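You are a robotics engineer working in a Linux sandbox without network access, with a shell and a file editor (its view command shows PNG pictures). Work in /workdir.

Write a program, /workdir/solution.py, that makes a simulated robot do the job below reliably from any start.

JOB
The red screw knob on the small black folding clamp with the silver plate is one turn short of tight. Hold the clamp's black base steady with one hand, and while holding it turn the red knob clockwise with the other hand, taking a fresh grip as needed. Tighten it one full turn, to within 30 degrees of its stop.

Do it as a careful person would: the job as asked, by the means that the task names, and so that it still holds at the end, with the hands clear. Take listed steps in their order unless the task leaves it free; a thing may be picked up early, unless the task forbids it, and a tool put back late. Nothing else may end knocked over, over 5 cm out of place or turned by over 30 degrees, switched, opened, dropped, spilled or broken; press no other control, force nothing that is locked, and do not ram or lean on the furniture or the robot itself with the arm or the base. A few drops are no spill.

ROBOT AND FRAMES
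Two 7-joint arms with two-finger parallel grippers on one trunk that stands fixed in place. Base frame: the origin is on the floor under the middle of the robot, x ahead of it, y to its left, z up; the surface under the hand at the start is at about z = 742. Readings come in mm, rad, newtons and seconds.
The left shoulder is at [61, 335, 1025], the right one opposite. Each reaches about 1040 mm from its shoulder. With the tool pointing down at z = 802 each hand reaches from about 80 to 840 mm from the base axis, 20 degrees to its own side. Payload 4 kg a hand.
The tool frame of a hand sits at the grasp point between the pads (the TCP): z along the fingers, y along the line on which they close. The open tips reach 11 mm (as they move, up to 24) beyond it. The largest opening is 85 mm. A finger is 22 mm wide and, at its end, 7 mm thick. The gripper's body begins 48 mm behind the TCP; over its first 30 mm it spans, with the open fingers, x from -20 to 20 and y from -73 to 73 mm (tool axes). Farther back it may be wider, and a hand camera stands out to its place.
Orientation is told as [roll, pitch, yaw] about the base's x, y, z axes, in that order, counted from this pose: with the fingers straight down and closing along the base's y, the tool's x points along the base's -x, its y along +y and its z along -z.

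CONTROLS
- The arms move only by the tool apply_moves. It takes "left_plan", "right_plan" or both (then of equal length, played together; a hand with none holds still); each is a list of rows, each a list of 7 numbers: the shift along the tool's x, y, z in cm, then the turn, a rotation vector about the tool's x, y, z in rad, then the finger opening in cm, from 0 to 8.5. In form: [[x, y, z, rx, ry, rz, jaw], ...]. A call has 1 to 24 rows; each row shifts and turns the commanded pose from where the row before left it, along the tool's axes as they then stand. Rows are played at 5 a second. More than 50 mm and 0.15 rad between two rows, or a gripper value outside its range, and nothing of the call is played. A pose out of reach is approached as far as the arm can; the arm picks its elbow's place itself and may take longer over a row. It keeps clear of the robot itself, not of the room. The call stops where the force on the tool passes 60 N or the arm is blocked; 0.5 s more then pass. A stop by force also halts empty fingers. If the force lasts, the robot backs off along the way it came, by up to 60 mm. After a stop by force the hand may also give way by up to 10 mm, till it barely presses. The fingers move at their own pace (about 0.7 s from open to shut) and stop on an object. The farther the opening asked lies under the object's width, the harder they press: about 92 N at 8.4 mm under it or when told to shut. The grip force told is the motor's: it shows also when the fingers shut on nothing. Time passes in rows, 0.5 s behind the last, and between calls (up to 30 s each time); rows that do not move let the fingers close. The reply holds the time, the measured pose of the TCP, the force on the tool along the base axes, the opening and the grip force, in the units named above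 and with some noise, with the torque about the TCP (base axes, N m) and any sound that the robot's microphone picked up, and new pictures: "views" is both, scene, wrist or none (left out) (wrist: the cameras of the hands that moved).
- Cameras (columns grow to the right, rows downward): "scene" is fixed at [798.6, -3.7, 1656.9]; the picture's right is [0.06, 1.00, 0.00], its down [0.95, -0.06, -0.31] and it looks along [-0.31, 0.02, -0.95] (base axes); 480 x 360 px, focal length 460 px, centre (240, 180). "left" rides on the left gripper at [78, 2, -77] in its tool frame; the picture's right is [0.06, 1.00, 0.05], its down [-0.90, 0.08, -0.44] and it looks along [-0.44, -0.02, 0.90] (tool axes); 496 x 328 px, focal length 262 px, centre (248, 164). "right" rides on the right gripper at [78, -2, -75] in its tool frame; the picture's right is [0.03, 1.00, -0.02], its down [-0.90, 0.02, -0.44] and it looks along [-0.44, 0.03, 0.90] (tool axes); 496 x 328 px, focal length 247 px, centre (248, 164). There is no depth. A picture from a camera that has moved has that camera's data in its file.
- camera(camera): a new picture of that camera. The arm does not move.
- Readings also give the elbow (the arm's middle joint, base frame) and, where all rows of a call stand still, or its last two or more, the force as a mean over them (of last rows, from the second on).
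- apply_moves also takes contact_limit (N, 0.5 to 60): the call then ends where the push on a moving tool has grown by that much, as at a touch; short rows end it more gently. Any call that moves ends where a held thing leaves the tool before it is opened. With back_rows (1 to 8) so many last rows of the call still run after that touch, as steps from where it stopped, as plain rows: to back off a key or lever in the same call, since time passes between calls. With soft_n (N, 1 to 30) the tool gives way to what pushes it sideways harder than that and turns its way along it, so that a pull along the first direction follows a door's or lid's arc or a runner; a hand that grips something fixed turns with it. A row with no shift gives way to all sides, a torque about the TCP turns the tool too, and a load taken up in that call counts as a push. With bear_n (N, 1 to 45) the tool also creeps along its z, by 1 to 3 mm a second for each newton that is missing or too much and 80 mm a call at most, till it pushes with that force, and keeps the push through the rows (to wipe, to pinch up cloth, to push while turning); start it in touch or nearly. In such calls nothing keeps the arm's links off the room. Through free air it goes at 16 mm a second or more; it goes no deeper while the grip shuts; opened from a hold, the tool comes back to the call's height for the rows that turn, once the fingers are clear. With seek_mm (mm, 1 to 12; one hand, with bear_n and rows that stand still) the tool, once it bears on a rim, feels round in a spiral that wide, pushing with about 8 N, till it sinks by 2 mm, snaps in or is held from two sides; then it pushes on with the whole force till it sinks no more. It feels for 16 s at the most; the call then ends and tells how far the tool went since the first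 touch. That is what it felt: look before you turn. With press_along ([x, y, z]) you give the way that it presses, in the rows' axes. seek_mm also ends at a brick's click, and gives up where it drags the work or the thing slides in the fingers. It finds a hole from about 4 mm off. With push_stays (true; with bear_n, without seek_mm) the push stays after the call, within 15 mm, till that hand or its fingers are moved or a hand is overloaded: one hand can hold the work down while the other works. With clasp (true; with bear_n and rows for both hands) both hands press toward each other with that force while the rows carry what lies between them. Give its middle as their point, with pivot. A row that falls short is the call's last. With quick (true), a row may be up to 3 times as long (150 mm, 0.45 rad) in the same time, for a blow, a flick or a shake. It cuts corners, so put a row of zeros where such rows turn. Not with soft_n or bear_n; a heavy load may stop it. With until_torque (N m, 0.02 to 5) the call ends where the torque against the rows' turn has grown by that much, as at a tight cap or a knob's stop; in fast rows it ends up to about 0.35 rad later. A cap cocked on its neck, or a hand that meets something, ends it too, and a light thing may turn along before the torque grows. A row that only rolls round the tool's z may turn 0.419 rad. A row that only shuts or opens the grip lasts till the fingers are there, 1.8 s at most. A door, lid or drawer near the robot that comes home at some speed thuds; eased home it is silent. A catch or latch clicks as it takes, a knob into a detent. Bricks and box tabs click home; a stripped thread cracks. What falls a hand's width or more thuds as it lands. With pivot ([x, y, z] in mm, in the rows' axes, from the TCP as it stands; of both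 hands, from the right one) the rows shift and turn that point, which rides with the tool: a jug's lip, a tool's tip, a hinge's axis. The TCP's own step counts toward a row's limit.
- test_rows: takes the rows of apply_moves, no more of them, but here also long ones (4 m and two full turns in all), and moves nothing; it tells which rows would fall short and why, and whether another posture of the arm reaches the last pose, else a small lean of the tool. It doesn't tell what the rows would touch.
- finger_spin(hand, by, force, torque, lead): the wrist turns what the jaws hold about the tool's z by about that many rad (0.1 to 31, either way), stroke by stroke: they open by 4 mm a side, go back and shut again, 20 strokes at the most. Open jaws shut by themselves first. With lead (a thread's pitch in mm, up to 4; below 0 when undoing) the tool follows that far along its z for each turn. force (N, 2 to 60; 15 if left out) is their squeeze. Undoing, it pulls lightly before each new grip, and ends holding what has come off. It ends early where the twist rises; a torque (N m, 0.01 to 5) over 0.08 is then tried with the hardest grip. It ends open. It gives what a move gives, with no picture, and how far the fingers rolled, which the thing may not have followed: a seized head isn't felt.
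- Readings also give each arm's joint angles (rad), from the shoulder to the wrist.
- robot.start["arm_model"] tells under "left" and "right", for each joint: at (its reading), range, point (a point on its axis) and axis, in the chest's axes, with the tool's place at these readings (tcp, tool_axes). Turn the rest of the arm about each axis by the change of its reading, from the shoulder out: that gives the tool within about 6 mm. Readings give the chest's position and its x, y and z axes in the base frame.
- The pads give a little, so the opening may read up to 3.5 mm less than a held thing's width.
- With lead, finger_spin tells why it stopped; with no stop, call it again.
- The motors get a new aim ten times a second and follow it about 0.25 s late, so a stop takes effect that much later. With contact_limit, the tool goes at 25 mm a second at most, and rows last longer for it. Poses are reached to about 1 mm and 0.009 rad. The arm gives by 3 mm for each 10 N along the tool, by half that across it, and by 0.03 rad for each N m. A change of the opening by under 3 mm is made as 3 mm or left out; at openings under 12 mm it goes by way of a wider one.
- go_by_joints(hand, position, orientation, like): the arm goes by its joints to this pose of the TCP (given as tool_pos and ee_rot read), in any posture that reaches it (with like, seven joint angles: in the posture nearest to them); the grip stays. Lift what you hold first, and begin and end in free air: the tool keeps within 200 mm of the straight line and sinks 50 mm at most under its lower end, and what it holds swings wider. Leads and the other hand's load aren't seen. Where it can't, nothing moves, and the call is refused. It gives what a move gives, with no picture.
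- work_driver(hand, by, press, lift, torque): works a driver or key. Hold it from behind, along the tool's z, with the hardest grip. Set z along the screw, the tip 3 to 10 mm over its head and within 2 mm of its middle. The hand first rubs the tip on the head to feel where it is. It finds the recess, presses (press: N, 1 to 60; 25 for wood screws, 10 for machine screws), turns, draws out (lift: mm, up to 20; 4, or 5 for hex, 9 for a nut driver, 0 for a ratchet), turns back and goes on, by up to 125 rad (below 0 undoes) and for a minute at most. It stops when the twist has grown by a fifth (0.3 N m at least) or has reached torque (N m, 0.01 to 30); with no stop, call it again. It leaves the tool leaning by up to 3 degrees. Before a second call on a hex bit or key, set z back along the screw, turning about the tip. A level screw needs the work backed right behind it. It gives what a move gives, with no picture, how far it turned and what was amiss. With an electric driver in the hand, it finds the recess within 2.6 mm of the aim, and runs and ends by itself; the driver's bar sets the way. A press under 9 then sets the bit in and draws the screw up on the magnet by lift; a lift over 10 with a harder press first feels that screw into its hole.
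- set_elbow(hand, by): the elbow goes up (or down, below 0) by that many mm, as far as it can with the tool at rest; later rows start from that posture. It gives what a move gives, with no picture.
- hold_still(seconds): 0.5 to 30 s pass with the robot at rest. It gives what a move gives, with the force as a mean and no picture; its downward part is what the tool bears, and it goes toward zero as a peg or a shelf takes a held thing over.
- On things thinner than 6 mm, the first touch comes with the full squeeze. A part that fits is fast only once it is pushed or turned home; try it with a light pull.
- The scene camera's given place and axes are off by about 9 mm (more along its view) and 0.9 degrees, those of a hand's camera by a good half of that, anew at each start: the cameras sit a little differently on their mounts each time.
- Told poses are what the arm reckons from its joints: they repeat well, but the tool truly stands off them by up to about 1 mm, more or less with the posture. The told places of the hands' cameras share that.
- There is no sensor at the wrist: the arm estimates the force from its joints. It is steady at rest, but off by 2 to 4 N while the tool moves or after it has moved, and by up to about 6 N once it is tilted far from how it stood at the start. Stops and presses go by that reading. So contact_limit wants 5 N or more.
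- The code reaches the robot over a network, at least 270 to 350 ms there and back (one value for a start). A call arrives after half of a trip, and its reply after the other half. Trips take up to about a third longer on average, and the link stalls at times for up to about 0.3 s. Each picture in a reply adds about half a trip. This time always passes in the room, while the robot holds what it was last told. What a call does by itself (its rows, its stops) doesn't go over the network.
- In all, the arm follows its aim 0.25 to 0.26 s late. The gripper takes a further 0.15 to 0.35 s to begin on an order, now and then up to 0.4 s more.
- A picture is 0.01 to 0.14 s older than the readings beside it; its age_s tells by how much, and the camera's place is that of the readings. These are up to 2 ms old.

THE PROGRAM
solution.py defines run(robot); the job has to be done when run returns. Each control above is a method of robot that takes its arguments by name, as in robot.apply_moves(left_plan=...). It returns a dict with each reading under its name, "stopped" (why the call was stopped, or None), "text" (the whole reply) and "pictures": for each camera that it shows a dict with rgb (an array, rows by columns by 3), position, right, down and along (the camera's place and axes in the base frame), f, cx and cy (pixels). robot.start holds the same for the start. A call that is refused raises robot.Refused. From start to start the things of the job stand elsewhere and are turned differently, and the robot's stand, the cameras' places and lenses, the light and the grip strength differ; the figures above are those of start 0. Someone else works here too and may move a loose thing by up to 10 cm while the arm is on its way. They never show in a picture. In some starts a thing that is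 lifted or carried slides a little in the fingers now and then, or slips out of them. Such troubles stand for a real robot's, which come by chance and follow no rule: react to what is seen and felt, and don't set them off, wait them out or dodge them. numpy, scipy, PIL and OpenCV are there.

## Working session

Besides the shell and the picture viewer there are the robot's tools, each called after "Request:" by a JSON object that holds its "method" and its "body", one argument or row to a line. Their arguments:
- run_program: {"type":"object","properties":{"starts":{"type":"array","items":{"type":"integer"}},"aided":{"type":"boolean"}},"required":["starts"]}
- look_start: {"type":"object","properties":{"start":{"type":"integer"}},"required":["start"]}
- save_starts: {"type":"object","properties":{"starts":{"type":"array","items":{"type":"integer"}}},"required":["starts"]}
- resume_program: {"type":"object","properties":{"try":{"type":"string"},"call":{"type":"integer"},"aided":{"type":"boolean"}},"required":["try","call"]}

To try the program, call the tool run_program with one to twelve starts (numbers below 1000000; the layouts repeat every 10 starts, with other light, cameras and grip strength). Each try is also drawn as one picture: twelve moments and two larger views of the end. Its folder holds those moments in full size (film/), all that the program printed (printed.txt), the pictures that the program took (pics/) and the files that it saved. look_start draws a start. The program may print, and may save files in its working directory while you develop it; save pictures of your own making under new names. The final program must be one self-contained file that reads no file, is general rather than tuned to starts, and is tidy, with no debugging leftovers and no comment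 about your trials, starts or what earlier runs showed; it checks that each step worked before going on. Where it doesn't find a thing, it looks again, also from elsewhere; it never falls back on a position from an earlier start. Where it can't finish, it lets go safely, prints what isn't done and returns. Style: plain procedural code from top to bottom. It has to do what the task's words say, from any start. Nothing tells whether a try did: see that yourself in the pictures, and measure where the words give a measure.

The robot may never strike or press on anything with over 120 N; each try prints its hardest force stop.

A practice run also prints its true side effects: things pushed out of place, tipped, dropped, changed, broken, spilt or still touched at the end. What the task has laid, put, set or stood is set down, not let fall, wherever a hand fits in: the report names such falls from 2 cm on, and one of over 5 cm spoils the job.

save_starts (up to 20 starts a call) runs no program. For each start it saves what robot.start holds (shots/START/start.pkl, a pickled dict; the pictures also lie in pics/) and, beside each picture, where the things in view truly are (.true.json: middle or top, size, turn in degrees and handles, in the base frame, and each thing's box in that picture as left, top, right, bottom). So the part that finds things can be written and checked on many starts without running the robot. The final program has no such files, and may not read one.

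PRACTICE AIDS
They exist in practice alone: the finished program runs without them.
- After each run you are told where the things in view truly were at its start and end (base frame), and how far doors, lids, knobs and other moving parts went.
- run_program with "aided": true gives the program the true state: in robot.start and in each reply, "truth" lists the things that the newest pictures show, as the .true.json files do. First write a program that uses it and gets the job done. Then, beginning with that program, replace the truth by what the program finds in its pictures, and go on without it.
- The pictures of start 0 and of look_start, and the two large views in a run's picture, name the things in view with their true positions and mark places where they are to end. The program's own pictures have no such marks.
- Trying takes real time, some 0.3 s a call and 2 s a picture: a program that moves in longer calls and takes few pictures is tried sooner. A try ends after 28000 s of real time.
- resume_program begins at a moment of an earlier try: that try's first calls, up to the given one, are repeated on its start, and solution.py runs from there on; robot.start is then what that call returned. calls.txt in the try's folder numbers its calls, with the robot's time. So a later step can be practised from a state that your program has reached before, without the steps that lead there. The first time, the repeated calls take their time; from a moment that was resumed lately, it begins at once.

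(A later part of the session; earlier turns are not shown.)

```bash
cd /workdir && sed -n 272,312p dev/main.py; cat runs/009_start7/log.txt | head -150
```

```text
# Planning

def room_gap(balls, clamp, bottles):
    """The least distance of each set of balls from the bottles and from low things on the table."""
    table = clamp["knob"][2] - KNOB_OVER_TABLE * clamp["scale"]
    beside_clamp = np.linalg.norm(balls[..., :2] - clamp["knob"][:2], axis=-1) > 60
    gap = np.where(beside_clamp, 3 * (balls[..., 2] - balls[..., 3] - table - 25), np.inf)
    gap[balls[..., 3] <= 20] = np.inf
    for x, y, top in bottles:
        flat = np.hypot(balls[..., 0] - x, balls[..., 1] - y)
        for radius, height in ((CAP_WIDTH / 2 + 2, top), (BOTTLE_RADIUS, top - 2 * CAP_HEIGHT)):
            away = np.hypot(np.maximum(flat - radius, 0), np.maximum(balls[..., 2] - height, 0))
            gap = np.minimum(gap, away - balls[..., 3])
    return gap.min(-1)


def ball_gap(sets, others):
    """The least distance of each set of balls from some other balls."""
    balls, others = sets.reshape(-1, 4), others.reshape(-1, 4)
    gaps = (cdist(balls[:, :3], others[:, :3]) - others[:, 3]).min(1) - balls[:, 3]
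    return gaps.reshape(len(sets), -1).min(1)


def rate_paths(start, state, hand, work, lift, clamp, bottles):
    """Follow many paths of one arm down to and through its work poses: a cost and the swept balls of each."""
    way = way_down(work[0], lift)
    joints = np.tile(state[hand + "_joint angles"], (len(work[0]), 1))
    swept, slacks = [], []
    for poses in list(np.linspace(read_pose(state, hand), way[0], 6)[1:-1]) + way + work:
        joints, points, slack = solve_arm(start, hand, joints, poses, 6)
        links = np.concatenate([np.linspace(points[:, 2], points[:, 3], 3, axis=1),
                                np.linspace(points[:, 3], points[:, 5], 6, axis=1)[:, 1:-1]], 1)
        swept.append(np.concatenate([hand_balls(poses), np.insert(links, 3, 60.0, axis=2)], 1))
        slacks.append(slack)
    swept, slack = np.stack(swept, 1), np.min(slacks, 0)
    room = room_gap(swept, clamp, bottles).min(1)
    cost = np.exp((45 - room) / 15) + np.exp((0.3 - slack) / 0.15) + work[0][:, 4] ** 2
    return np.where((room > 12) & (slack > 0.05), cost, np.inf), swept


def plan_hands(start, state, clamp, bottles):
   4.5 l [ 470.2  164.8 1164.3   -0.1   45.   124.9] F [-0.7, -0.4, -1.3] Mz -0.13 w 85.2 0.0 720.0 [[706.0, -96.0, 815.0]] 81.0  
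   11.9 r [ 470.1 -195.  1164.8   -0.4   44.9 -125.5] F [-0.6, -0.8, -0.3] Mz -0.06 w 85.2 0.0 720.0 [[706.0, -96.0, 815.0]] 81.0  
survey ({'knob': ([715.58, -94.24, 802.91]), 'yaw': (1.4043006602310815), 'scale': (1.0474574401788637)}, [([ 586.82, -104.95,  940.42])])
plan_hands left [ 50. 115.] -42 [  34. -110.]
   18.4 l [ 661.6   20.1 1010.3   -0.2   50.   114.7] F [-1.7, -1.0, 0.2] Mz -0.07 w 48.4 0.1 720.0 [[706.0, -96.0, 815.0]] 81.0  
   18.4 r [ 726.1 -227.7 1003.     0.2   34.1 -109.8] F [-0.2, -1.7, -1.8] Mz -0.01 w 0.0 25.9 720.0 [[706.0, -96.0, 815.0]] 81.0  
look_again {'knob': ([712.84, -93.26, 802.91]), 'yaw': (1.4224433403753785)}
   20.9 l [682.5 -31.1 933.3  -0.1  49.9 114.9] F [-1.1, -0.8, -0.5] Mz -0.08 w 48.4 0.0 720.0 [[706.0, -96.0, 815.0]] 81.0  
   20.9 r [ 739.1 -186.   926.     0.4   34.  -109.6] F [-0.7, -1.6, -1.2] Mz 0.02 w 0.0 26.2 720.0 [[706.0, -96.0, 815.0]] 81.0  
look_again {'knob': ([712.97, -93.3 , 802.91]), 'yaw': (1.413716694115407)}
   23.2 l [707.5 -83.5 857.2  -0.1  49.9 114.9] F [-2.1, -1.0, -1.1] Mz -0.18 w 48.4 0.0 720.0 [[706.0, -96.0, 815.0]] 81.0  
   23.2 r [ 753.4 -147.2  849.1    0.3   34.  -109.6] F [-0.8, -1.3, -0.7] Mz 0.0 w 0.0 26.7 720.0 [[706.0, -96.0, 815.0]] 81.0  
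look_again {'knob': ([712.2 , -91.81, 802.91]), 'yaw': (1.413716694115407)}
   24.9 l [706.5 -81.8 857.2  -0.1  49.9 114.9] F [-1.0, -0.7, -2.2] Mz -0.29 w 48.4 0.0 720.0 [[706.0, -96.0, 815.0]] 81.0  
see_knob [712.27 -92.18 802.91]
   27.5 l [712.5 -80.3 857.    0.2  49.9  85.3] F [-1.9, 0.2, -0.6] Mz 0.04 w 48.4 0.1 720.0 [[706.0, -96.0, 815.0]] 81.0  
see_knob [712.91 -95.52 802.91]
   30.1 l [706.3 -81.2 857.    0.4  50.1 115.2] F [-1.9, 0.3, -1.5] Mz -0.15 w 48.4 0.1 720.0 [[706.0, -96.0, 815.0]] 81.0  
see_knob [712.18 -92.37 802.91]
centre_on_knob [5.71 2.9  0.  ] {'knob': ([706.51, -95.18, 802.91]), 'yaw': (1.413716694115407), 'scale': (1.0474574401788637)}
   32.1 r [ 747.1 -150.   829.3    0.3   34.  -109.7] F [-0.4, -0.5, -1.0] Mz -0.06 w 0.0 26.3 720.0 [[706.0, -96.0, 815.0]] 81.0  
   35.3 r [ 747.8 -149.6  815.4    0.3   34.  -109.7] F [1.0, -1.2, 1.8] Mz 0.27 w 0.0 26.3 720.0 [[706.0, -96.0, 815.0]] 81.0 stopped in row 11 (right hand): the force on the tool change 
   38.2 r [ 749.6 -148.8  815.1    1.    34.6 -109.2] F [-2.9, -2.5, 18.2] Mz 0.21 w 0.0 26.1 720.0 [[708.0, -95.0, 815.0]] 81.0  
hold_base None {'knob': ([706.51, -95.18, 815.69]), 'yaw': (1.413716694115407), 'scale': (1.0474574401788637)}
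see_knob [713.41 -90.31 815.69]
   40.0 l [701.  -82.5 849.9   0.2  50.1 114.9] F [-0.8, 0.4, -0.3] Mz -0.12 w 48.4 0.0 720.0 [[708.0, -95.0, 815.0]] 81.0  
   42.1 l [702.2 -82.9 825.    0.3  50.1 114.9] F [-1.8, -0.5, -1.2] Mz -0.12 w 48.4 0.1 720.0 [[708.0, -95.0, 815.0]] 81.0  
see_knob [712.86 -90.44 815.69]
   44.6 l [702.  -82.6 824.8   0.1  50.2 114.9] F [-0.6, -1.1, -0.5] Mz -0.14 w 30.8 17.2 720.1 [[708.0, -95.0, 815.0]] 81.0  
   47.3 l [706.4 -81.4 824.8   0.1  49.9  95.2] F [-0.1, 0.7, -0.7] Mz 0.1 w 30.8 17.8 740.0 [[707.0, -95.0, 815.0]] 81.0 stopped in row 9 (left hand): the torque grew by the amount  
   48.9 l [708.9 -81.1 824.5   0.1  49.9  85.1] F [-3.3, 0.7, -1.8] Mz 0.23 w 30.8 17.9 750.1 [[707.0, -95.0, 815.0]] 81.0  
turn_stroke 29.9 False holdF [-3.1, -1.9, 18.5]
   50.8 l [708.7 -81.9 825.4   0.1  49.9  85.1] F [-2.3, -0.1, -1.7] Mz 0.08 w 48.4 0.1 750.0 [[707.0, -95.0, 815.0]] 81.0  
   52.9 l [703.2 -82.1 825.1   0.   49.9 115.1] F [0.0, -1.4, -2.0] Mz -0.13 w 48.4 0.0 750.0 [[707.0, -95.0, 815.0]] 81.0  
see_knob [712.56 -90.65 815.69]
   55.3 l [702.5 -83.  825.7   0.   50.  115. ] F [-2.1, -0.4, 0.2] Mz -0.18 w 30.8 17.6 749.9 [[708.0, -95.0, 815.0]] 81.0  
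   57.7 l [706.3 -81.4 825.7   0.   49.8  99. ] F [-0.8, -0.5, -1.6] Mz 0.11 w 30.8 17.8 765.8 [[708.0, -95.0, 815.0]] 81.0 stopped in row 8 (left hand): the torque grew by the amount  
   59.7 l [709.4 -81.5 825.4   0.   49.8  85. ] F [-1.3, 0.7, -0.7] Mz 0.2 w 30.8 17.4 779.8 [[708.0, -95.0, 815.0]] 81.0  
turn_stroke 30.0 False holdF [-2.4, -2.3, 17.8]
   61.9 l [708.6 -82.  825.6   0.   49.8  85. ] F [-3.1, 1.2, -1.3] Mz 0.16 w 48.4 0.0 779.8 [[708.0, -95.0, 815.0]] 81.0  
   64.2 l [702.4 -82.5 825.6   0.3  50.1 115. ] F [-2.9, 0.4, -1.2] Mz 0.11 w 48.4 0.1 779.8 [[708.0, -95.0, 815.0]] 81.0  
see_knob [713.22 -90.3  815.69]
   67.4 l [702.9 -82.8 825.7   0.2  50.1 115.1] F [-0.3, -0.5, 1.5] Mz -0.04 w 30.8 20.8 779.8 [[708.0, -95.0, 815.0]] 81.0  
   71.4 l [709.3 -81.7 825.8   0.2  49.6  85. ] F [-0.3, 1.6, 0.7] Mz 0.17 w 30.8 20.9 809.9 [[708.0, -95.0, 815.0]] 81.0  
turn_stroke 30.0 False holdF [-2.6, -2.0, 17.7]
   73.7 l [709.1 -81.9 825.8   0.2  50.   85. ] F [-3.4, 0.8, 1.3] Mz 0.24 w 48.4 0.1 809.9 [[708.0, -95.0, 815.0]] 81.0  
   75.8 l [702.7 -82.5 825.4  -0.2  50.2 114.9] F [-1.8, -0.5, -1.1] Mz -0.11 w 48.4 0.1 809.9 [[708.0, -95.0, 815.0]] 81.0  
see_knob [713.17 -90.49 815.69]
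   79.0 l [702.7 -82.7 825.6   0.3  49.9 115.1] F [-3.3, 0.6, -0.8] Mz -0.16 w 30.8 21.6 810.0 [[708.0, -95.0, 815.0]] 81.0  
   81.2 l [705.8 -81.9 825.5   0.2  49.7 102.3] F [-1.5, -0.2, 0.1] Mz 0.14 w 30.8 20.6 822.7 [[708.0, -95.0, 815.0]] 81.0 stopped in row 6 (left hand): the torque grew by the amount  
   83.5 l [709.2 -81.2 825.4   0.2  49.8  85. ] F [0.6, 1.0, -0.1] Mz -0.06 w 30.8 21.1 840.3 [[708.0, -95.0, 815.0]] 82.0  
turn_stroke 30.0 False holdF [-2.4, -2.4, 17.6]
   85.3 l [708.5 -81.7 826.1   0.2  49.8  84.9] F [-2.4, -0.2, 0.0] Mz -0.14 w 48.4 0.0 840.3 [[708.0, -95.0, 815.0]] 82.0  
   88.1 l [703.6 -82.  824.5  -0.4  50.  114.5] F [-1.8, 0.2, -1.2] Mz -0.21 w 48.4 0.1 840.3 [[708.0, -95.0, 815.0]] 82.0  
see_knob [713.11 -90.28 815.69]
   91.0 l [703.7 -82.8 825.   -0.3  50.1 114.4] F [-1.4, -2.1, -0.2] Mz -0.14 w 30.8 24.4 840.0 [[709.0, -95.0, 815.0]] 81.0  
   94.5 l [710.2 -81.4 824.7  -0.2  50.1  84.8] F [-2.2, -1.9, -0.3] Mz 0.22 w 30.8 21.4 869.7 [[709.0, -95.0, 815.0]] 81.0 stopped in row 12 (left hand): the torque grew by the amount 
   95.6 l [710.1 -81.4 824.7  -0.2  50.1  84.9] F [-0.5, -1.4, -1.4] Mz 0.25 w 30.8 21.9 869.5 [[709.0, -95.0, 815.0]] 81.0  
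turn_stroke 30.1 False holdF [-1.6, -1.5, 17.6]
   98.2 l [707.8 -82.7 827.   -0.2  50.1  84.9] F [-3.1, 0.3, -0.1] Mz 0.18 w 48.4 0.1 869.3 [[709.0, -95.0, 815.0]] 81.0  
   100.3 l [701.8 -82.5 826.3   0.2  50.1 115.3] F [-1.9, -0.5, -1.2] Mz -0.04 w 48.4 0.1 869.3 [[709.0, -95.0, 815.0]] 81.0  
see_knob [713.9  -89.83 815.69]
   103.4 l [703.  -82.9 826.4   0.   50.1 115.3] F [1.8, -0.5, -2.5] Mz -0.03 w 30.8 27.9 869.4 [[708.0, -95.0, 815.0]] 82.0  
   107.4 l [708.4 -82.2 826.3   0.   49.9  85. ] F [-0.6, 0.2, 0.3] Mz 0.25 w 30.8 28.1 900.5 [[707.0, -95.0, 815.0]] 83.0 stopped in row 12 (left hand): the torque grew by the amount 
   108.4 l [708.4 -82.2 826.3   0.   49.8  85. ] F [-1.0, 0.3, 0.3] Mz 0.23 w 30.8 28.2 900.5 [[707.0, -95.0, 815.0]] 83.0  
turn_stroke 30.0 False holdF [-3.3, -2.0, 18.4]
   110.5 l [708.7 -81.4 825.4   0.   49.8  84.9] F [-2.2, 1.1, -0.6] Mz 0.01 w 48.0 0.0 900.5 [[707.0, -95.0, 815.0]] 83.0  
   112.5 l [702.7 -81.8 826.1   0.1  49.9 115.3] F [-3.3, 0.0, -1.4] Mz 0.11 w 48.0 0.0 900.5 [[707.0, -95.0, 815.0]] 83.0  
see_knob [712.33 -90.74 815.69]
   115.5 l [701.9 -82.6 825.8   0.2  49.9 115.2] F [-4.5, 0.2, 0.4] Mz 0.02 w 30.8 27.7 900.4 [[708.0, -95.0, 815.0]] 82.0  
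   119.1 l [709.1 -81.1 825.9   0.2  49.7  85.4] F [-1.4, 0.1, -0.7] Mz 0.4 w 30.8 28.1 930.0 [[708.0, -95.0, 815.0]] 82.0 stopped in row 12 (left hand): the torque grew by the amount 
   120.1 l [709.  -81.1 825.9   0.2  49.7  85.5] F [-1.8, 1.9, 0.7] Mz 0.34 w 30.8 27.9 930.0 [[708.0, -95.0, 815.0]] 82.0  
turn_stroke 29.5 False holdF [-2.2, -1.1, 18.3]
   122.0 l [708.5 -82.  825.3   0.3  50.2  85.6] F [-3.6, 0.2, 0.6] Mz 0.34 w 48.0 0.0 930.0 [[708.0, -95.0, 815.0]] 82.0  
   124.2 l [702.1 -83.  825.4  -0.2  50.  114.8] F [-1.6, -0.7, 0.3] Mz 0.0 w 48.0 0.1 930.0 [[708.0, -95.0, 815.0]] 82.0  
see_knob [712.69 -90.57 815.69]
   127.2 l [702.2 -82.9 825.7  -0.3  50.  114.6] F [-4.3, -0.4, 1.6] Mz 0.07 w 30.8 28.0 930.1 [[708.0, -95.0, 815.0]] 82.0  
   130.4 l [709.2 -81.5 825.6  -0.3  49.9  84.7] F [-0.9, -1.2, 0.6] Mz 0.04 w 30.8 27.7 960.0 [[708.0, -95.0, 815.0]] 82.0  
turn_stroke 30.3 False holdF [-1.9, -1.1, 18.3]
   132.2 l [708.8 -81.7 825.3  -0.4  49.9  84.7] F [-2.7, 0.9, -1.4] Mz -0.14 w 48.0 0.0 960.0 [[708.0, -95.0, 815.0]] 82.0  
   134.3 l [703.2 -82.7 825.9  -0.1  50.3 114.8] F [-0.3, -0.5, -1.9] Mz -0.28 w 48.0 0.1 960.0 [[708.0, -95.0, 815.0]] 82.0  
see_knob [712.88 -90.61 815.69]
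   136.8 l [702.1 -82.7 825.8  -0.1  50.3 114.6] F [-2.4, 1.2, 0.2] Mz -0.29 w 30.8 27.4 960.0 [[708.0, -95.0, 815.0]] 82.0  
   140.4 l [708.2 -81.3 825.7  -0.1  50.   89.9] F [-0.6, -0.5, -1.2] Mz 0.0 w 30.8 28.3 984.8 [[708.0, -95.0, 815.0]] 82.0 stopped in row 11 (left hand): the torque grew by the amount 
   141.7 l [708.9 -81.3 825.6  -0.1  49.9  85. ] F [-0.6, 1.1, -1.0] Mz -0.09 w 30.8 28.4 989.7 [[708.0, -95.0, 815.0]] 82.0  
turn_stroke 30.0 False holdF [-1.8, -1.2, 18.4]
   143.7 l [708.6 -81.8 825.4   0.   49.9  85. ] F [-3.4, 0.7, -1.2] Mz -0.05 w 48.0 0.1 989.6 [[708.0, -95.0, 815.0]] 82.0  
   145.8 l [701.9 -82.8 824.9   0.2  49.9 115.2] F [-1.1, -0.3, -0.7] Mz -0.14 w 48.0 0.1 989.6 [[708.0, -95.0, 815.0]] 82.0  
see_knob [713.04 -90.39 815.69]
   148.8 l [702.2 -83.  824.9   0.1  49.9 115. ] F [-3.9, 0.2, -0.3] Mz -0.05 w 30.8 28.0 989.7 [[708.0, -95.0, 815.0]] 82.0  
   152.1 l [708.6 -81.8 825.1   0.1  49.8  85.1] F [-0.5, 0.6, -0.2] Mz 0.05 w 30.8 28.0 1019.8 [[707.0, -95.0, 815.0]] 82.0  
turn_stroke 29.9 False holdF [-1.9, -1.2, 18.2]
   154.0 l [708.3 -81.7 825.4   0.1  49.8  85.1] F [-2.9, 1.1, -0.5] Mz 0.21 w 48.0 0.1 1019.8 [[707.0, -95.0, 815.0]] 82.0  
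   156.1 l [702.8 -83.  826.1  -0.2  49.9 114.7] F [-1.3, -0.8, -0.7] Mz -0.06 w 48.0 0.1 1019.8 [[707.0, -95.0, 815.0]] 82.0  
see_knob [712.54 -90.71 815.69]
   158.7 l [702.5 -82.8 825.9  -0.2  49.9 114.6] F [-3.4, 0.5, 0.9] Mz -0.07 w 30.8 28.3 1019.4 [[708.0, -95.0, 815.0]] 82.0  
   161.3 l [705.5 -81.9 825.8  -0.2  49.8 101.9] F [-1.0, 0.4, -2.0] Mz 0.12 w 30.8 27.8 1032.1 [[708.0, -95.0, 815.0]] 82.0 stopped in row 6 (left hand): the torque grew by the amount  
   163.5 l [709.3 -81.3 825.7  -0.1  50.   84.8] F [-1.9, -0.7, -0.7] Mz 0.16 w 30.8 28.2 1049.3 [[708.0, -95.0, 815.0]] 82.0  
turn_stroke 30.2 False holdF [-1.9, -1.3, 17.3]
   165.4 l [708.8 -81.1 825.2  -0.2  50.   84.8] F [-2.7, -0.2, -1.6] Mz -0.01 w 48.4 0.1 1049.2 [[708.0, -95.0, 815.0]] 82.0  
   167.4 l [702.7 -83.1 825.6   0.   50.  114.9] F [-1.4, 0.4, -1.3] Mz -0.09 w 48.0 0.1 1049.2 [[708.0, -95.0, 815.0]] 82.0  
see_knob [712.9  -90.43 815.69]
   170.1 l [702.7 -82.3 824.9   0.   50.  114.7] F [-3.5, 1.9, -0.7] Mz -0.19 w 30.8 28.1 1048.8 [[708.0, -95.0, 815.0]] 82.0  
   173.3 l [708.5 -81.  825.    0.   49.8  89.4] F [-0.6, 0.7, -0.2] Mz 0.11 w 30.8 28.3 1074.3 [[708.0, -95.0, 815.0]] 82.0 stopped in row 11 (left hand): the torque grew by the amount 
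   174.6 l [709.5 -81.1 824.8   0.   49.8  85.2] F [0.2, 2.5, -0.9] Mz 0.09 w 30.8 28.5 1078.5 [[708.0, -95.0, 815.0]] 82.0  
turn_stroke 29.8 False holdF [-1.9, -1.4, 17.8]
   176.5 l [708.8 -81.9 825.3   0.   49.8  85.2] F [-2.7, 0.5, -0.6] Mz -0.09 w 48.0 0.1 1078.5 [[708.0, -95.0, 815.0]] 82.0  
   178.6 l [703.  -83.2 825.8   0.   49.9 115.2] F [-1.3, -0.7, -1.5] Mz -0.12 w 48.0 0.1 1078.5 [[708.0, -95.0, 815.0]] 82.0  
see_knob [713.02 -90.5  815.69]
   181.6 l [702.7 -83.  825.8  -0.1  49.8 115.1] F [0.5, -0.8, -0.1] Mz -0.04 w 30.8 28.3 1078.6 [[708.0, -95.0, 815.0]] 82.0  
   183.0 l [706.  -81.2 825.8  -0.2  49.9 111.7] F [1.4, -0.4, -1.5] Mz -0.04 w 30.8 28.6 1078.5 [[711.0, -94.0, 815.0]] 79.0 stopped in row 3 (left hand): the torque grew by the amount  
   184.3 l [707.3 -80.2 826.   -0.2  49.8 109.8] F [0.6, -0.5, -0.8] Mz 0.04 w 30.8 27.9 1078.7 [[712.0, -93.0, 815.0]] 78.0 stopped in row 3 (left hand): the torque grew by the amount  
turn_stroke 5.2 True holdF [-1.2, -2.2, 17.5]
   186.2 l [706.6 -81.1 825.9  -0.2  49.9 109.8] F [-2.3, 1.0, -0.9] Mz 0.02 w 48.4 0.1 1078.6 [[712.0, -93.0, 815.0]] 78.0  
tighten None
   187.7 l [706.6 -81.  825.8  -0.2  49.8 109.8] F [-2.3, 0.8, -0.9] Mz 0.03 w 48.4 0.1 1078.6 [[712.0, -93.0, 815.0]] 78.0  
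   189.8 l [706.2 -80.4 869.8  -0.2  49.8 109.8] F [-2.5, 0.9, -1.2] Mz -0.23 w 48.4 0.1 1078.6 [[712.0, -93.0, 815.0]] 78.0  
   191.8 r [ 746.7 -149.6  845.     0.6   34.  -109.6] F [1.8, -2.0, -1.0] Mz -0.01 w 0.0 26.2 1078.6 [[708.0, -94.0, 815.0]] 77.0  
   193.3 r [ 747.6 -149.9  861.6    0.6   34.  -109.6] F [0.2, -2.2, -1.9] Mz 0.09 w 0.0 26.1 1078.6 [[708.0, -94.0, 815.0]] 77.0  
   195.1 l [683.  -30.9 932.9   0.2  49.7 115.2] F [-1.7, 0.1, -1.5] Mz 0.02 w 48.4 0.0 1078.6 [[708.0, -94.0, 815.0]] 77.0  
   195.1 r [ 738.7 -187.5  925.    -0.3   34.1 -110.1] F [-0.1, -1.7, -2.2] Mz 0.02 w 0.0 26.0 1078.6 [[708.0, -94.0, 815.0]] 77.0  
   196.9 l [ 661.2   20.7 1009.6    0.2   49.7  115.2] F [-2.0, -0.6, -2.0] Mz 0.02 w 48.4 0.0 1078.6 [[708.0, -94.0, 815.0]] 77.0  
   196.9 r [ 726.9 -229.1 1001.5   -0.3   34.  -110.1] F [0.2, -1.5, -1.4] Mz -0.11 w 0.0 26.4 1078.6 [[708.0, -94.0, 815.0]] 77.0  
   200.5 l [ 470.   164.8 1164.3   -0.4   44.8  124.9] F [-0.8, -0.8, 0.2] Mz -0.25 w 85.2 0.0 1078.6 [[708.0, -94.0, 815.0]] 77.0  
   200.5 r [ 471.6 -196.9 1165.2   -0.7   45.  -125.5] F [0.8, -3.3, -0.9] Mz 0.15 w 84.8 0.1 1078.6 [[708.0, -94.0, 815.0]] 77.0  
```

Request:
{"method": "run_program", "body": {
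  "starts": [41,42,43,44,45,46,48],
  "aided": true
}}

```text
start 41: the program ran to its end; ended at 180 s after 92 calls; force stops 0; side effects: none; picture: runs/010_start41/film.png
truly, at the start (base frame, mm): folding clamp middle [701.0, -78.0, 812.0], turned -27.0 degrees; folding clamp screw middle [711.0, -57.0, 832.0], turned to 720.0 degrees (shut 0.0, open 1080.0); water bottle cap middle [607.0, -235.0, 958.0], turned -168.0 degrees; water bottle middle [607.0, -235.0, 879.0], turned -168.0 degrees
truly, at the end (base frame, mm): folding clamp middle [703.0, -76.0, 812.0], turned -27.0 degrees; folding clamp screw middle [714.0, -55.0, 832.0], turned to 1079.2 degrees (shut 0.0, open 1080.0); water bottle cap middle [607.0, -235.0, 958.0], turned -168.0 degrees; water bottle middle [607.0, -235.0, 879.0], turned -168.0 degrees; pin vice middle [726.0, -290.0, 801.0], turned 7.0 degrees; pliers middle [706.0, -365.0, 805.0], turned -7.0 degrees; folding clamp plate middle [713.0, -56.0, 811.0], slid to 3.2 (shut 0.0, open 3.0)
truly, parts that move: folding clamp screw turns from 0 (shut) to 1080 (open) degrees: 720 at the start, 720 to 1079.2 on the way, 1079.2 at the end; folding clamp plate slides from 0 (shut) to 3 (open) mm: 2.1 at the start, 2.1 to 3.2 on the way, 3.2 at the end; micro drill chuck turns from 0 (shut) to 360 (open) degrees: -0 at the start, -0 to -0 on the way, -0 at the end; micro drill switch slides from 0 (shut) to 15 (open) mm: -0 at the start, -0 to -0 on the way, -0 at the end
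Done: the knob came to its stop after 359 degrees.

start 42: the program ran to its end; ended at 216 s after 114 calls; force stops 0; side effects: none; picture: runs/010_start42/film.png
truly, at the start (base frame, mm): folding clamp middle [688.0, 3.0, 823.0], turned -114.0 degrees; folding clamp screw middle [709.0, -6.0, 843.0], turned to 720.0 degrees (shut 0.0, open 1080.0); water bottle cap middle [586.0, -162.0, 970.0], turned -11.0 degrees; water bottle middle [586.0, -162.0, 891.0], turned -11.0 degrees; pin vice middle [741.0, -180.0, 811.0], turned 36.0 degrees; folding clamp plate middle [708.0, -5.0, 823.0], slid to 2.1 (shut 0.0, open 3.0); micro drill chuck middle [751.0, -84.0, 819.0], turned to -0.0 degrees (shut 0.0, open 360.0)
truly, at the end (base frame, mm): folding clamp middle [629.0, -27.0, 823.0], turned -113.0 degrees; folding clamp screw middle [650.0, -36.0, 843.0], turned to 1078.4 degrees (shut 0.0, open 1080.0); water bottle cap middle [586.0, -162.0, 970.0], turned -11.0 degrees; water bottle middle [586.0, -162.0, 891.0], turned -11.0 degrees; folding clamp plate middle [650.0, -35.0, 822.0], slid to 3.2 (shut 0.0, open 3.0); pin vice middle [741.0, -180.0, 811.0], turned 36.0 degrees; micro drill chuck middle [751.0, -84.0, 819.0], turned to -0.0 degrees (shut 0.0, open 360.0)
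truly, parts that move: folding clamp screw turns from 0 (shut) to 1080 (open) degrees: 720 at the start, 719.2 to 1080 on the way, 1078.4 at the end; folding clamp plate slides from 0 (shut) to 3 (open) mm: 2.1 at the start, 2.1 to 3.2 on the way, 3.2 at the end; micro drill chuck turns from 0 (shut) to 360 (open) degrees: -0 at the start, -0 to -0 on the way, -0 at the end; micro drill switch slides from 0 (shut) to 15 (open) mm: 0 at the start, 0 to 0 on the way, 0 at the end; curved tweezers leg turns from 0 (shut) to 3 (open) degrees: -0 at the start, -0 to -0 on the way, -0 at the end
Backing off: the clamp has moved.
Done: the knob came to its stop after 363 degrees.

start 43: the program ran to its end; ended at 192 s after 99 calls; force stops 0; side effects: none; picture: runs/010_start43/film.png
truly, at the start (base frame, mm): folding clamp middle [675.0, -176.0, 817.0], turned -111.0 degrees; folding clamp screw middle [696.0, -185.0, 837.0], turned to 720.0 degrees (shut 0.0, open 1080.0); water bottle cap middle [603.0, 43.0, 964.0], turned 18.0 degrees; water bottle middle [603.0, 43.0, 885.0], turned 18.0 degrees
truly, at the end (base frame, mm): folding clamp middle [673.0, -177.0, 817.0], turned -114.0 degrees; folding clamp screw middle [695.0, -186.0, 837.0], turned to 1078.2 degrees (shut 0.0, open 1080.0); water bottle cap middle [603.0, 43.0, 964.0], turned 18.0 degrees; water bottle middle [603.0, 43.0, 885.0], turned 18.0 degrees; folding clamp plate middle [694.0, -185.0, 817.0], slid to 3.2 (shut 0.0, open 3.0); pin vice middle [740.0, -308.0, 806.0], turned -21.0 degrees
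truly, parts that move: folding clamp screw turns from 0 (shut) to 1080 (open) degrees: 720 at the start, 720 to 1079.1 on the way, 1078.2 at the end; folding clamp plate slides from 0 (shut) to 3 (open) mm: 2.1 at the start, 2.1 to 3.2 on the way, 3.2 at the end; micro drill switch slides from 0 (shut) to 15 (open) mm: -0 at the start, -0 to -0 on the way, -0 at the end; micro drill chuck turns from 0 (shut) to 360 (open) degrees: -0 at the start, -0 to -0 on the way, -0 at the end
Done: the knob came to its stop after 364 degrees.

start 44: the program ran to its end; ended at 227 s after 113 calls; force stops 0; side effects: none; picture: runs/010_start44/film.png
truly, at the start (base frame, mm): folding clamp middle [668.0, -17.0, 741.0], turned 16.0 degrees; folding clamp screw middle [662.0, 3.0, 760.0], turned to 720.0 degrees (shut 0.0, open 1080.0); water bottle cap middle [623.0, -212.0, 867.0], turned -104.0 degrees; water bottle middle [623.0, -212.0, 799.0], turned -104.0 degrees; pencil middle [728.0, 156.0, 733.0], turned -41.0 degrees; folding clamp plate middle [662.0, 2.0, 742.0], slid to 1.9 (shut 0.0, open 3.0); skylight deckhouse middle [774.0, 364.0, 744.0], turned -97.0 degrees; curved tweezers leg middle [815.0, 204.0, 734.0], turned to -0.0 degrees (shut 0.0, open 3.0); curved tweezers middle [830.0, 211.0, 731.0], turned 24.0 degrees
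truly, at the end (base frame, mm): folding clamp middle [619.0, -34.0, 741.0], turned 10.0 degrees; folding clamp screw middle [615.0, -13.0, 760.0], turned to 1080.0 degrees (shut 0.0, open 1080.0); water bottle cap middle [623.0, -212.0, 867.0], turned -104.0 degrees; water bottle middle [623.0, -212.0, 799.0], turned -104.0 degrees; folding clamp plate middle [614.0, -14.0, 741.0], slid to 2.9 (shut 0.0, open 3.0); micro drill chuck middle [716.0, -170.0, 738.0], turned to -0.0 degrees (shut 0.0, open 360.0); pencil middle [728.0, 156.0, 733.0], turned -41.0 degrees; pin vice middle [724.0, -237.0, 731.0], turned 18.0 degrees; micro drill switch middle [765.0, -155.0, 754.0], slid to -0.0 (shut 0.0, open 14.0); pliers middle [711.0, -310.0, 734.0], turned 1.0 degrees
truly, parts that move: folding clamp screw turns from 0 (shut) to 1080 (open) degrees: 720 at the start, 719.9 to 1080 on the way, 1080 at the end; folding clamp plate slides from 0 (shut) to 3 (open) mm: 1.9 at the start, 1.9 to 2.9 on the way, 2.9 at the end; curved tweezers leg turns from 0 (shut) to 3 (open) degrees: -0 at the start, -0 to -0 on the way, -0 at the end; micro drill chuck turns from 0 (shut) to 360 (open) degrees: -0 at the start, -0 to -0 on the way, -0 at the end; micro drill switch slides from 0 (shut) to 14 (open) mm: -0 at the start, -0 to -0 on the way, -0 at the end
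Backing off: the clamp has moved.
Done: the knob came to its stop after 362 degrees.

start 45: the program ran to its end; ended at 184 s after 94 calls; force stops 0; side effects: none; picture: runs/010_start45/film.png
truly, at the start (base frame, mm): folding clamp middle [694.0, -4.0, 842.0], turned 12.0 degrees; folding clamp screw middle [689.0, 20.0, 863.0], turned to 720.0 degrees (shut 0.0, open 1080.0); water bottle cap middle [609.0, -166.0, 992.0], turned -90.0 degrees; water bottle middle [609.0, -166.0, 911.0], turned -90.0 degrees; pin vice middle [750.0, -211.0, 831.0], turned -2.0 degrees; folding clamp plate middle [689.0, 18.0, 843.0], slid to 2.2 (shut 0.0, open 3.0)
truly, at the end (base frame, mm): folding clamp middle [696.0, -1.0, 842.0], turned 10.0 degrees; folding clamp screw middle [692.0, 23.0, 863.0], turned to 1078.4 degrees (shut 0.0, open 1080.0); water bottle cap middle [609.0, -166.0, 992.0], turned -90.0 degrees; water bottle middle [609.0, -166.0, 911.0], turned -90.0 degrees; folding clamp plate middle [691.0, 22.0, 842.0], slid to 3.2 (shut 0.0, open 3.0); pin vice middle [750.0, -211.0, 831.0], turned -2.0 degrees; micro drill chuck middle [782.0, -62.0, 839.0], turned to 0.0 degrees (shut 0.0, open 360.0); pliers middle [792.0, -293.0, 835.0], turned -12.0 degrees; pencil middle [804.0, 210.0, 833.0], turned -38.0 degrees
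truly, parts that move: folding clamp screw turns from 0 (shut) to 1080 (open) degrees: 720 at the start, 720 to 1078.8 on the way, 1078.4 at the end; folding clamp plate slides from 0 (shut) to 3 (open) mm: 2.2 at the start, 2.2 to 3.2 on the way, 3.2 at the end; micro drill chuck turns from 0 (shut) to 360 (open) degrees: 0 at the start, 0 to 0 on the way, 0 at the end; micro drill switch slides from 0 (shut) to 15 (open) mm: 0 at the start, 0 to 0 on the way, 0 at the end
Done: the knob came to its stop after 349 degrees.

start 46: the program ran to its end; ended at 192 s after 100 calls; force stops 0; side effects: none; picture: runs/010_start46/film.png
truly, at the start (base frame, mm): folding clamp middle [723.0, -91.0, 721.0], turned 113.0 degrees; folding clamp screw middle [704.0, -99.0, 738.0], turned to 720.0 degrees (shut 0.0, open 1080.0); water bottle cap middle [559.0, -140.0, 846.0], turned 47.0 degrees; water bottle middle [559.0, -140.0, 778.0], turned 47.0 degrees; pin vice middle [672.0, -253.0, 711.0], turned -25.0 degrees; pliers middle [696.0, -343.0, 714.0], turned -7.0 degrees; micro drill chuck middle [709.0, -218.0, 718.0], turned to -0.0 degrees (shut 0.0, open 360.0); sanding stick middle [685.0, -426.0, 709.0], turned -7.0 degrees; folding clamp plate middle [705.0, -99.0, 721.0], slid to 1.9 (shut 0.0, open 3.0); pencil middle [736.0, 98.0, 713.0], turned -44.0 degrees
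truly, at the end (base frame, mm): folding clamp middle [741.0, -90.0, 721.0], turned 132.0 degrees; folding clamp screw middle [725.0, -104.0, 738.0], turned to 1078.9 degrees (shut 0.0, open 1080.0); water bottle cap middle [559.0, -140.0, 846.0], turned 47.0 degrees; water bottle middle [559.0, -140.0, 778.0], turned 47.0 degrees; pin vice middle [672.0, -253.0, 711.0], turned -25.0 degrees; micro drill chuck middle [709.0, -218.0, 718.0], turned to -0.0 degrees (shut 0.0, open 360.0); pliers middle [696.0, -343.0, 714.0], turned -7.0 degrees; pencil middle [736.0, 98.0, 713.0], turned -44.0 degrees; folding clamp plate middle [726.0, -104.0, 720.0], slid to 2.8 (shut 0.0, open 3.0)
truly, parts that move: folding clamp screw turns from 0 (shut) to 1080 (open) degrees: 720 at the start, 720 to 1078.9 on the way, 1078.9 at the end; micro drill chuck turns from 0 (shut) to 360 (open) degrees: -0 at the start, -0 to -0 on the way, -0 at the end; folding clamp plate slides from 0 (shut) to 3 (open) mm: 1.9 at the start, 1.9 to 2.8 on the way, 2.8 at the end; curved tweezers leg turns from 0 (shut) to 3 (open) degrees: -0 at the start, -0 to -0 on the way, -0 at the end
Done: the knob came to its stop after 339 degrees.

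start 48: the program ran to its end; ended at 378 s after 213 calls; force stops 0; side effects: none; picture: runs/010_start48/film.png
truly, at the start (base frame, mm): folding clamp middle [694.0, -39.0, 816.0], turned -48.0 degrees; folding clamp screw middle [712.0, -24.0, 835.0], turned to 720.0 degrees (shut 0.0, open 1080.0); water bottle cap middle [581.0, 169.0, 961.0], turned 109.0 degrees; water bottle middle [581.0, 169.0, 883.0], turned 109.0 degrees
truly, at the end (base frame, mm): folding clamp middle [735.0, -86.0, 816.0], turned -46.0 degrees; folding clamp screw middle [752.0, -70.0, 835.0], turned to 1079.1 degrees (shut 0.0, open 1080.0); water bottle cap middle [581.0, 169.0, 961.0], turned 109.0 degrees; water bottle middle [581.0, 169.0, 883.0], turned 109.0 degrees; micro drill chuck middle [719.0, -209.0, 812.0], turned to -0.0 degrees (shut 0.0, open 360.0); pliers middle [766.0, -325.0, 808.0], turned 11.0 degrees; micro drill switch middle [769.0, -183.0, 829.0], slid to 0.0 (shut 0.0, open 15.0); folding clamp plate middle [751.0, -71.0, 815.0], slid to 3.1 (shut 0.0, open 3.0); sanding stick middle [764.0, -395.0, 803.0], turned 8.0 degrees; pin vice middle [792.0, -247.0, 804.0], turned -4.0 degrees; sanding stick middle [727.0, -465.0, 803.0], turned -1.0 degrees; cordless micro drill middle [774.0, -180.0, 812.0], turned -62.0 degrees
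truly, parts that move: folding clamp screw turns from 0 (shut) to 1080 (open) degrees: 720 at the start, 720 to 1079.6 on the way, 1079.1 at the end; micro drill chuck turns from 0 (shut) to 360 (open) degrees: -0 at the start, -0 to -0 on the way, -0 at the end; micro drill switch slides from 0 (shut) to 15 (open) mm: 0 at the start, 0 to 0 on the way, 0 at the end; folding clamp plate slides from 0 (shut) to 3 (open) mm: 2.1 at the start, 2.1 to 3.1 on the way, 3.1 at the end; curved tweezers leg turns from 0 (shut) to 3 (open) degrees: -0 at the start, -0 to -0 on the way, -0 at the end
Backing off: the clamp has moved.
Backing off: the holding hand does not bear on the base.
Backing off: the holding hand does not bear on the base.
Backing off: the holding hand does not bear on the base.
Backing off: the holding hand does not bear on the base.
Done: the knob came to its stop after 358 degrees.
```

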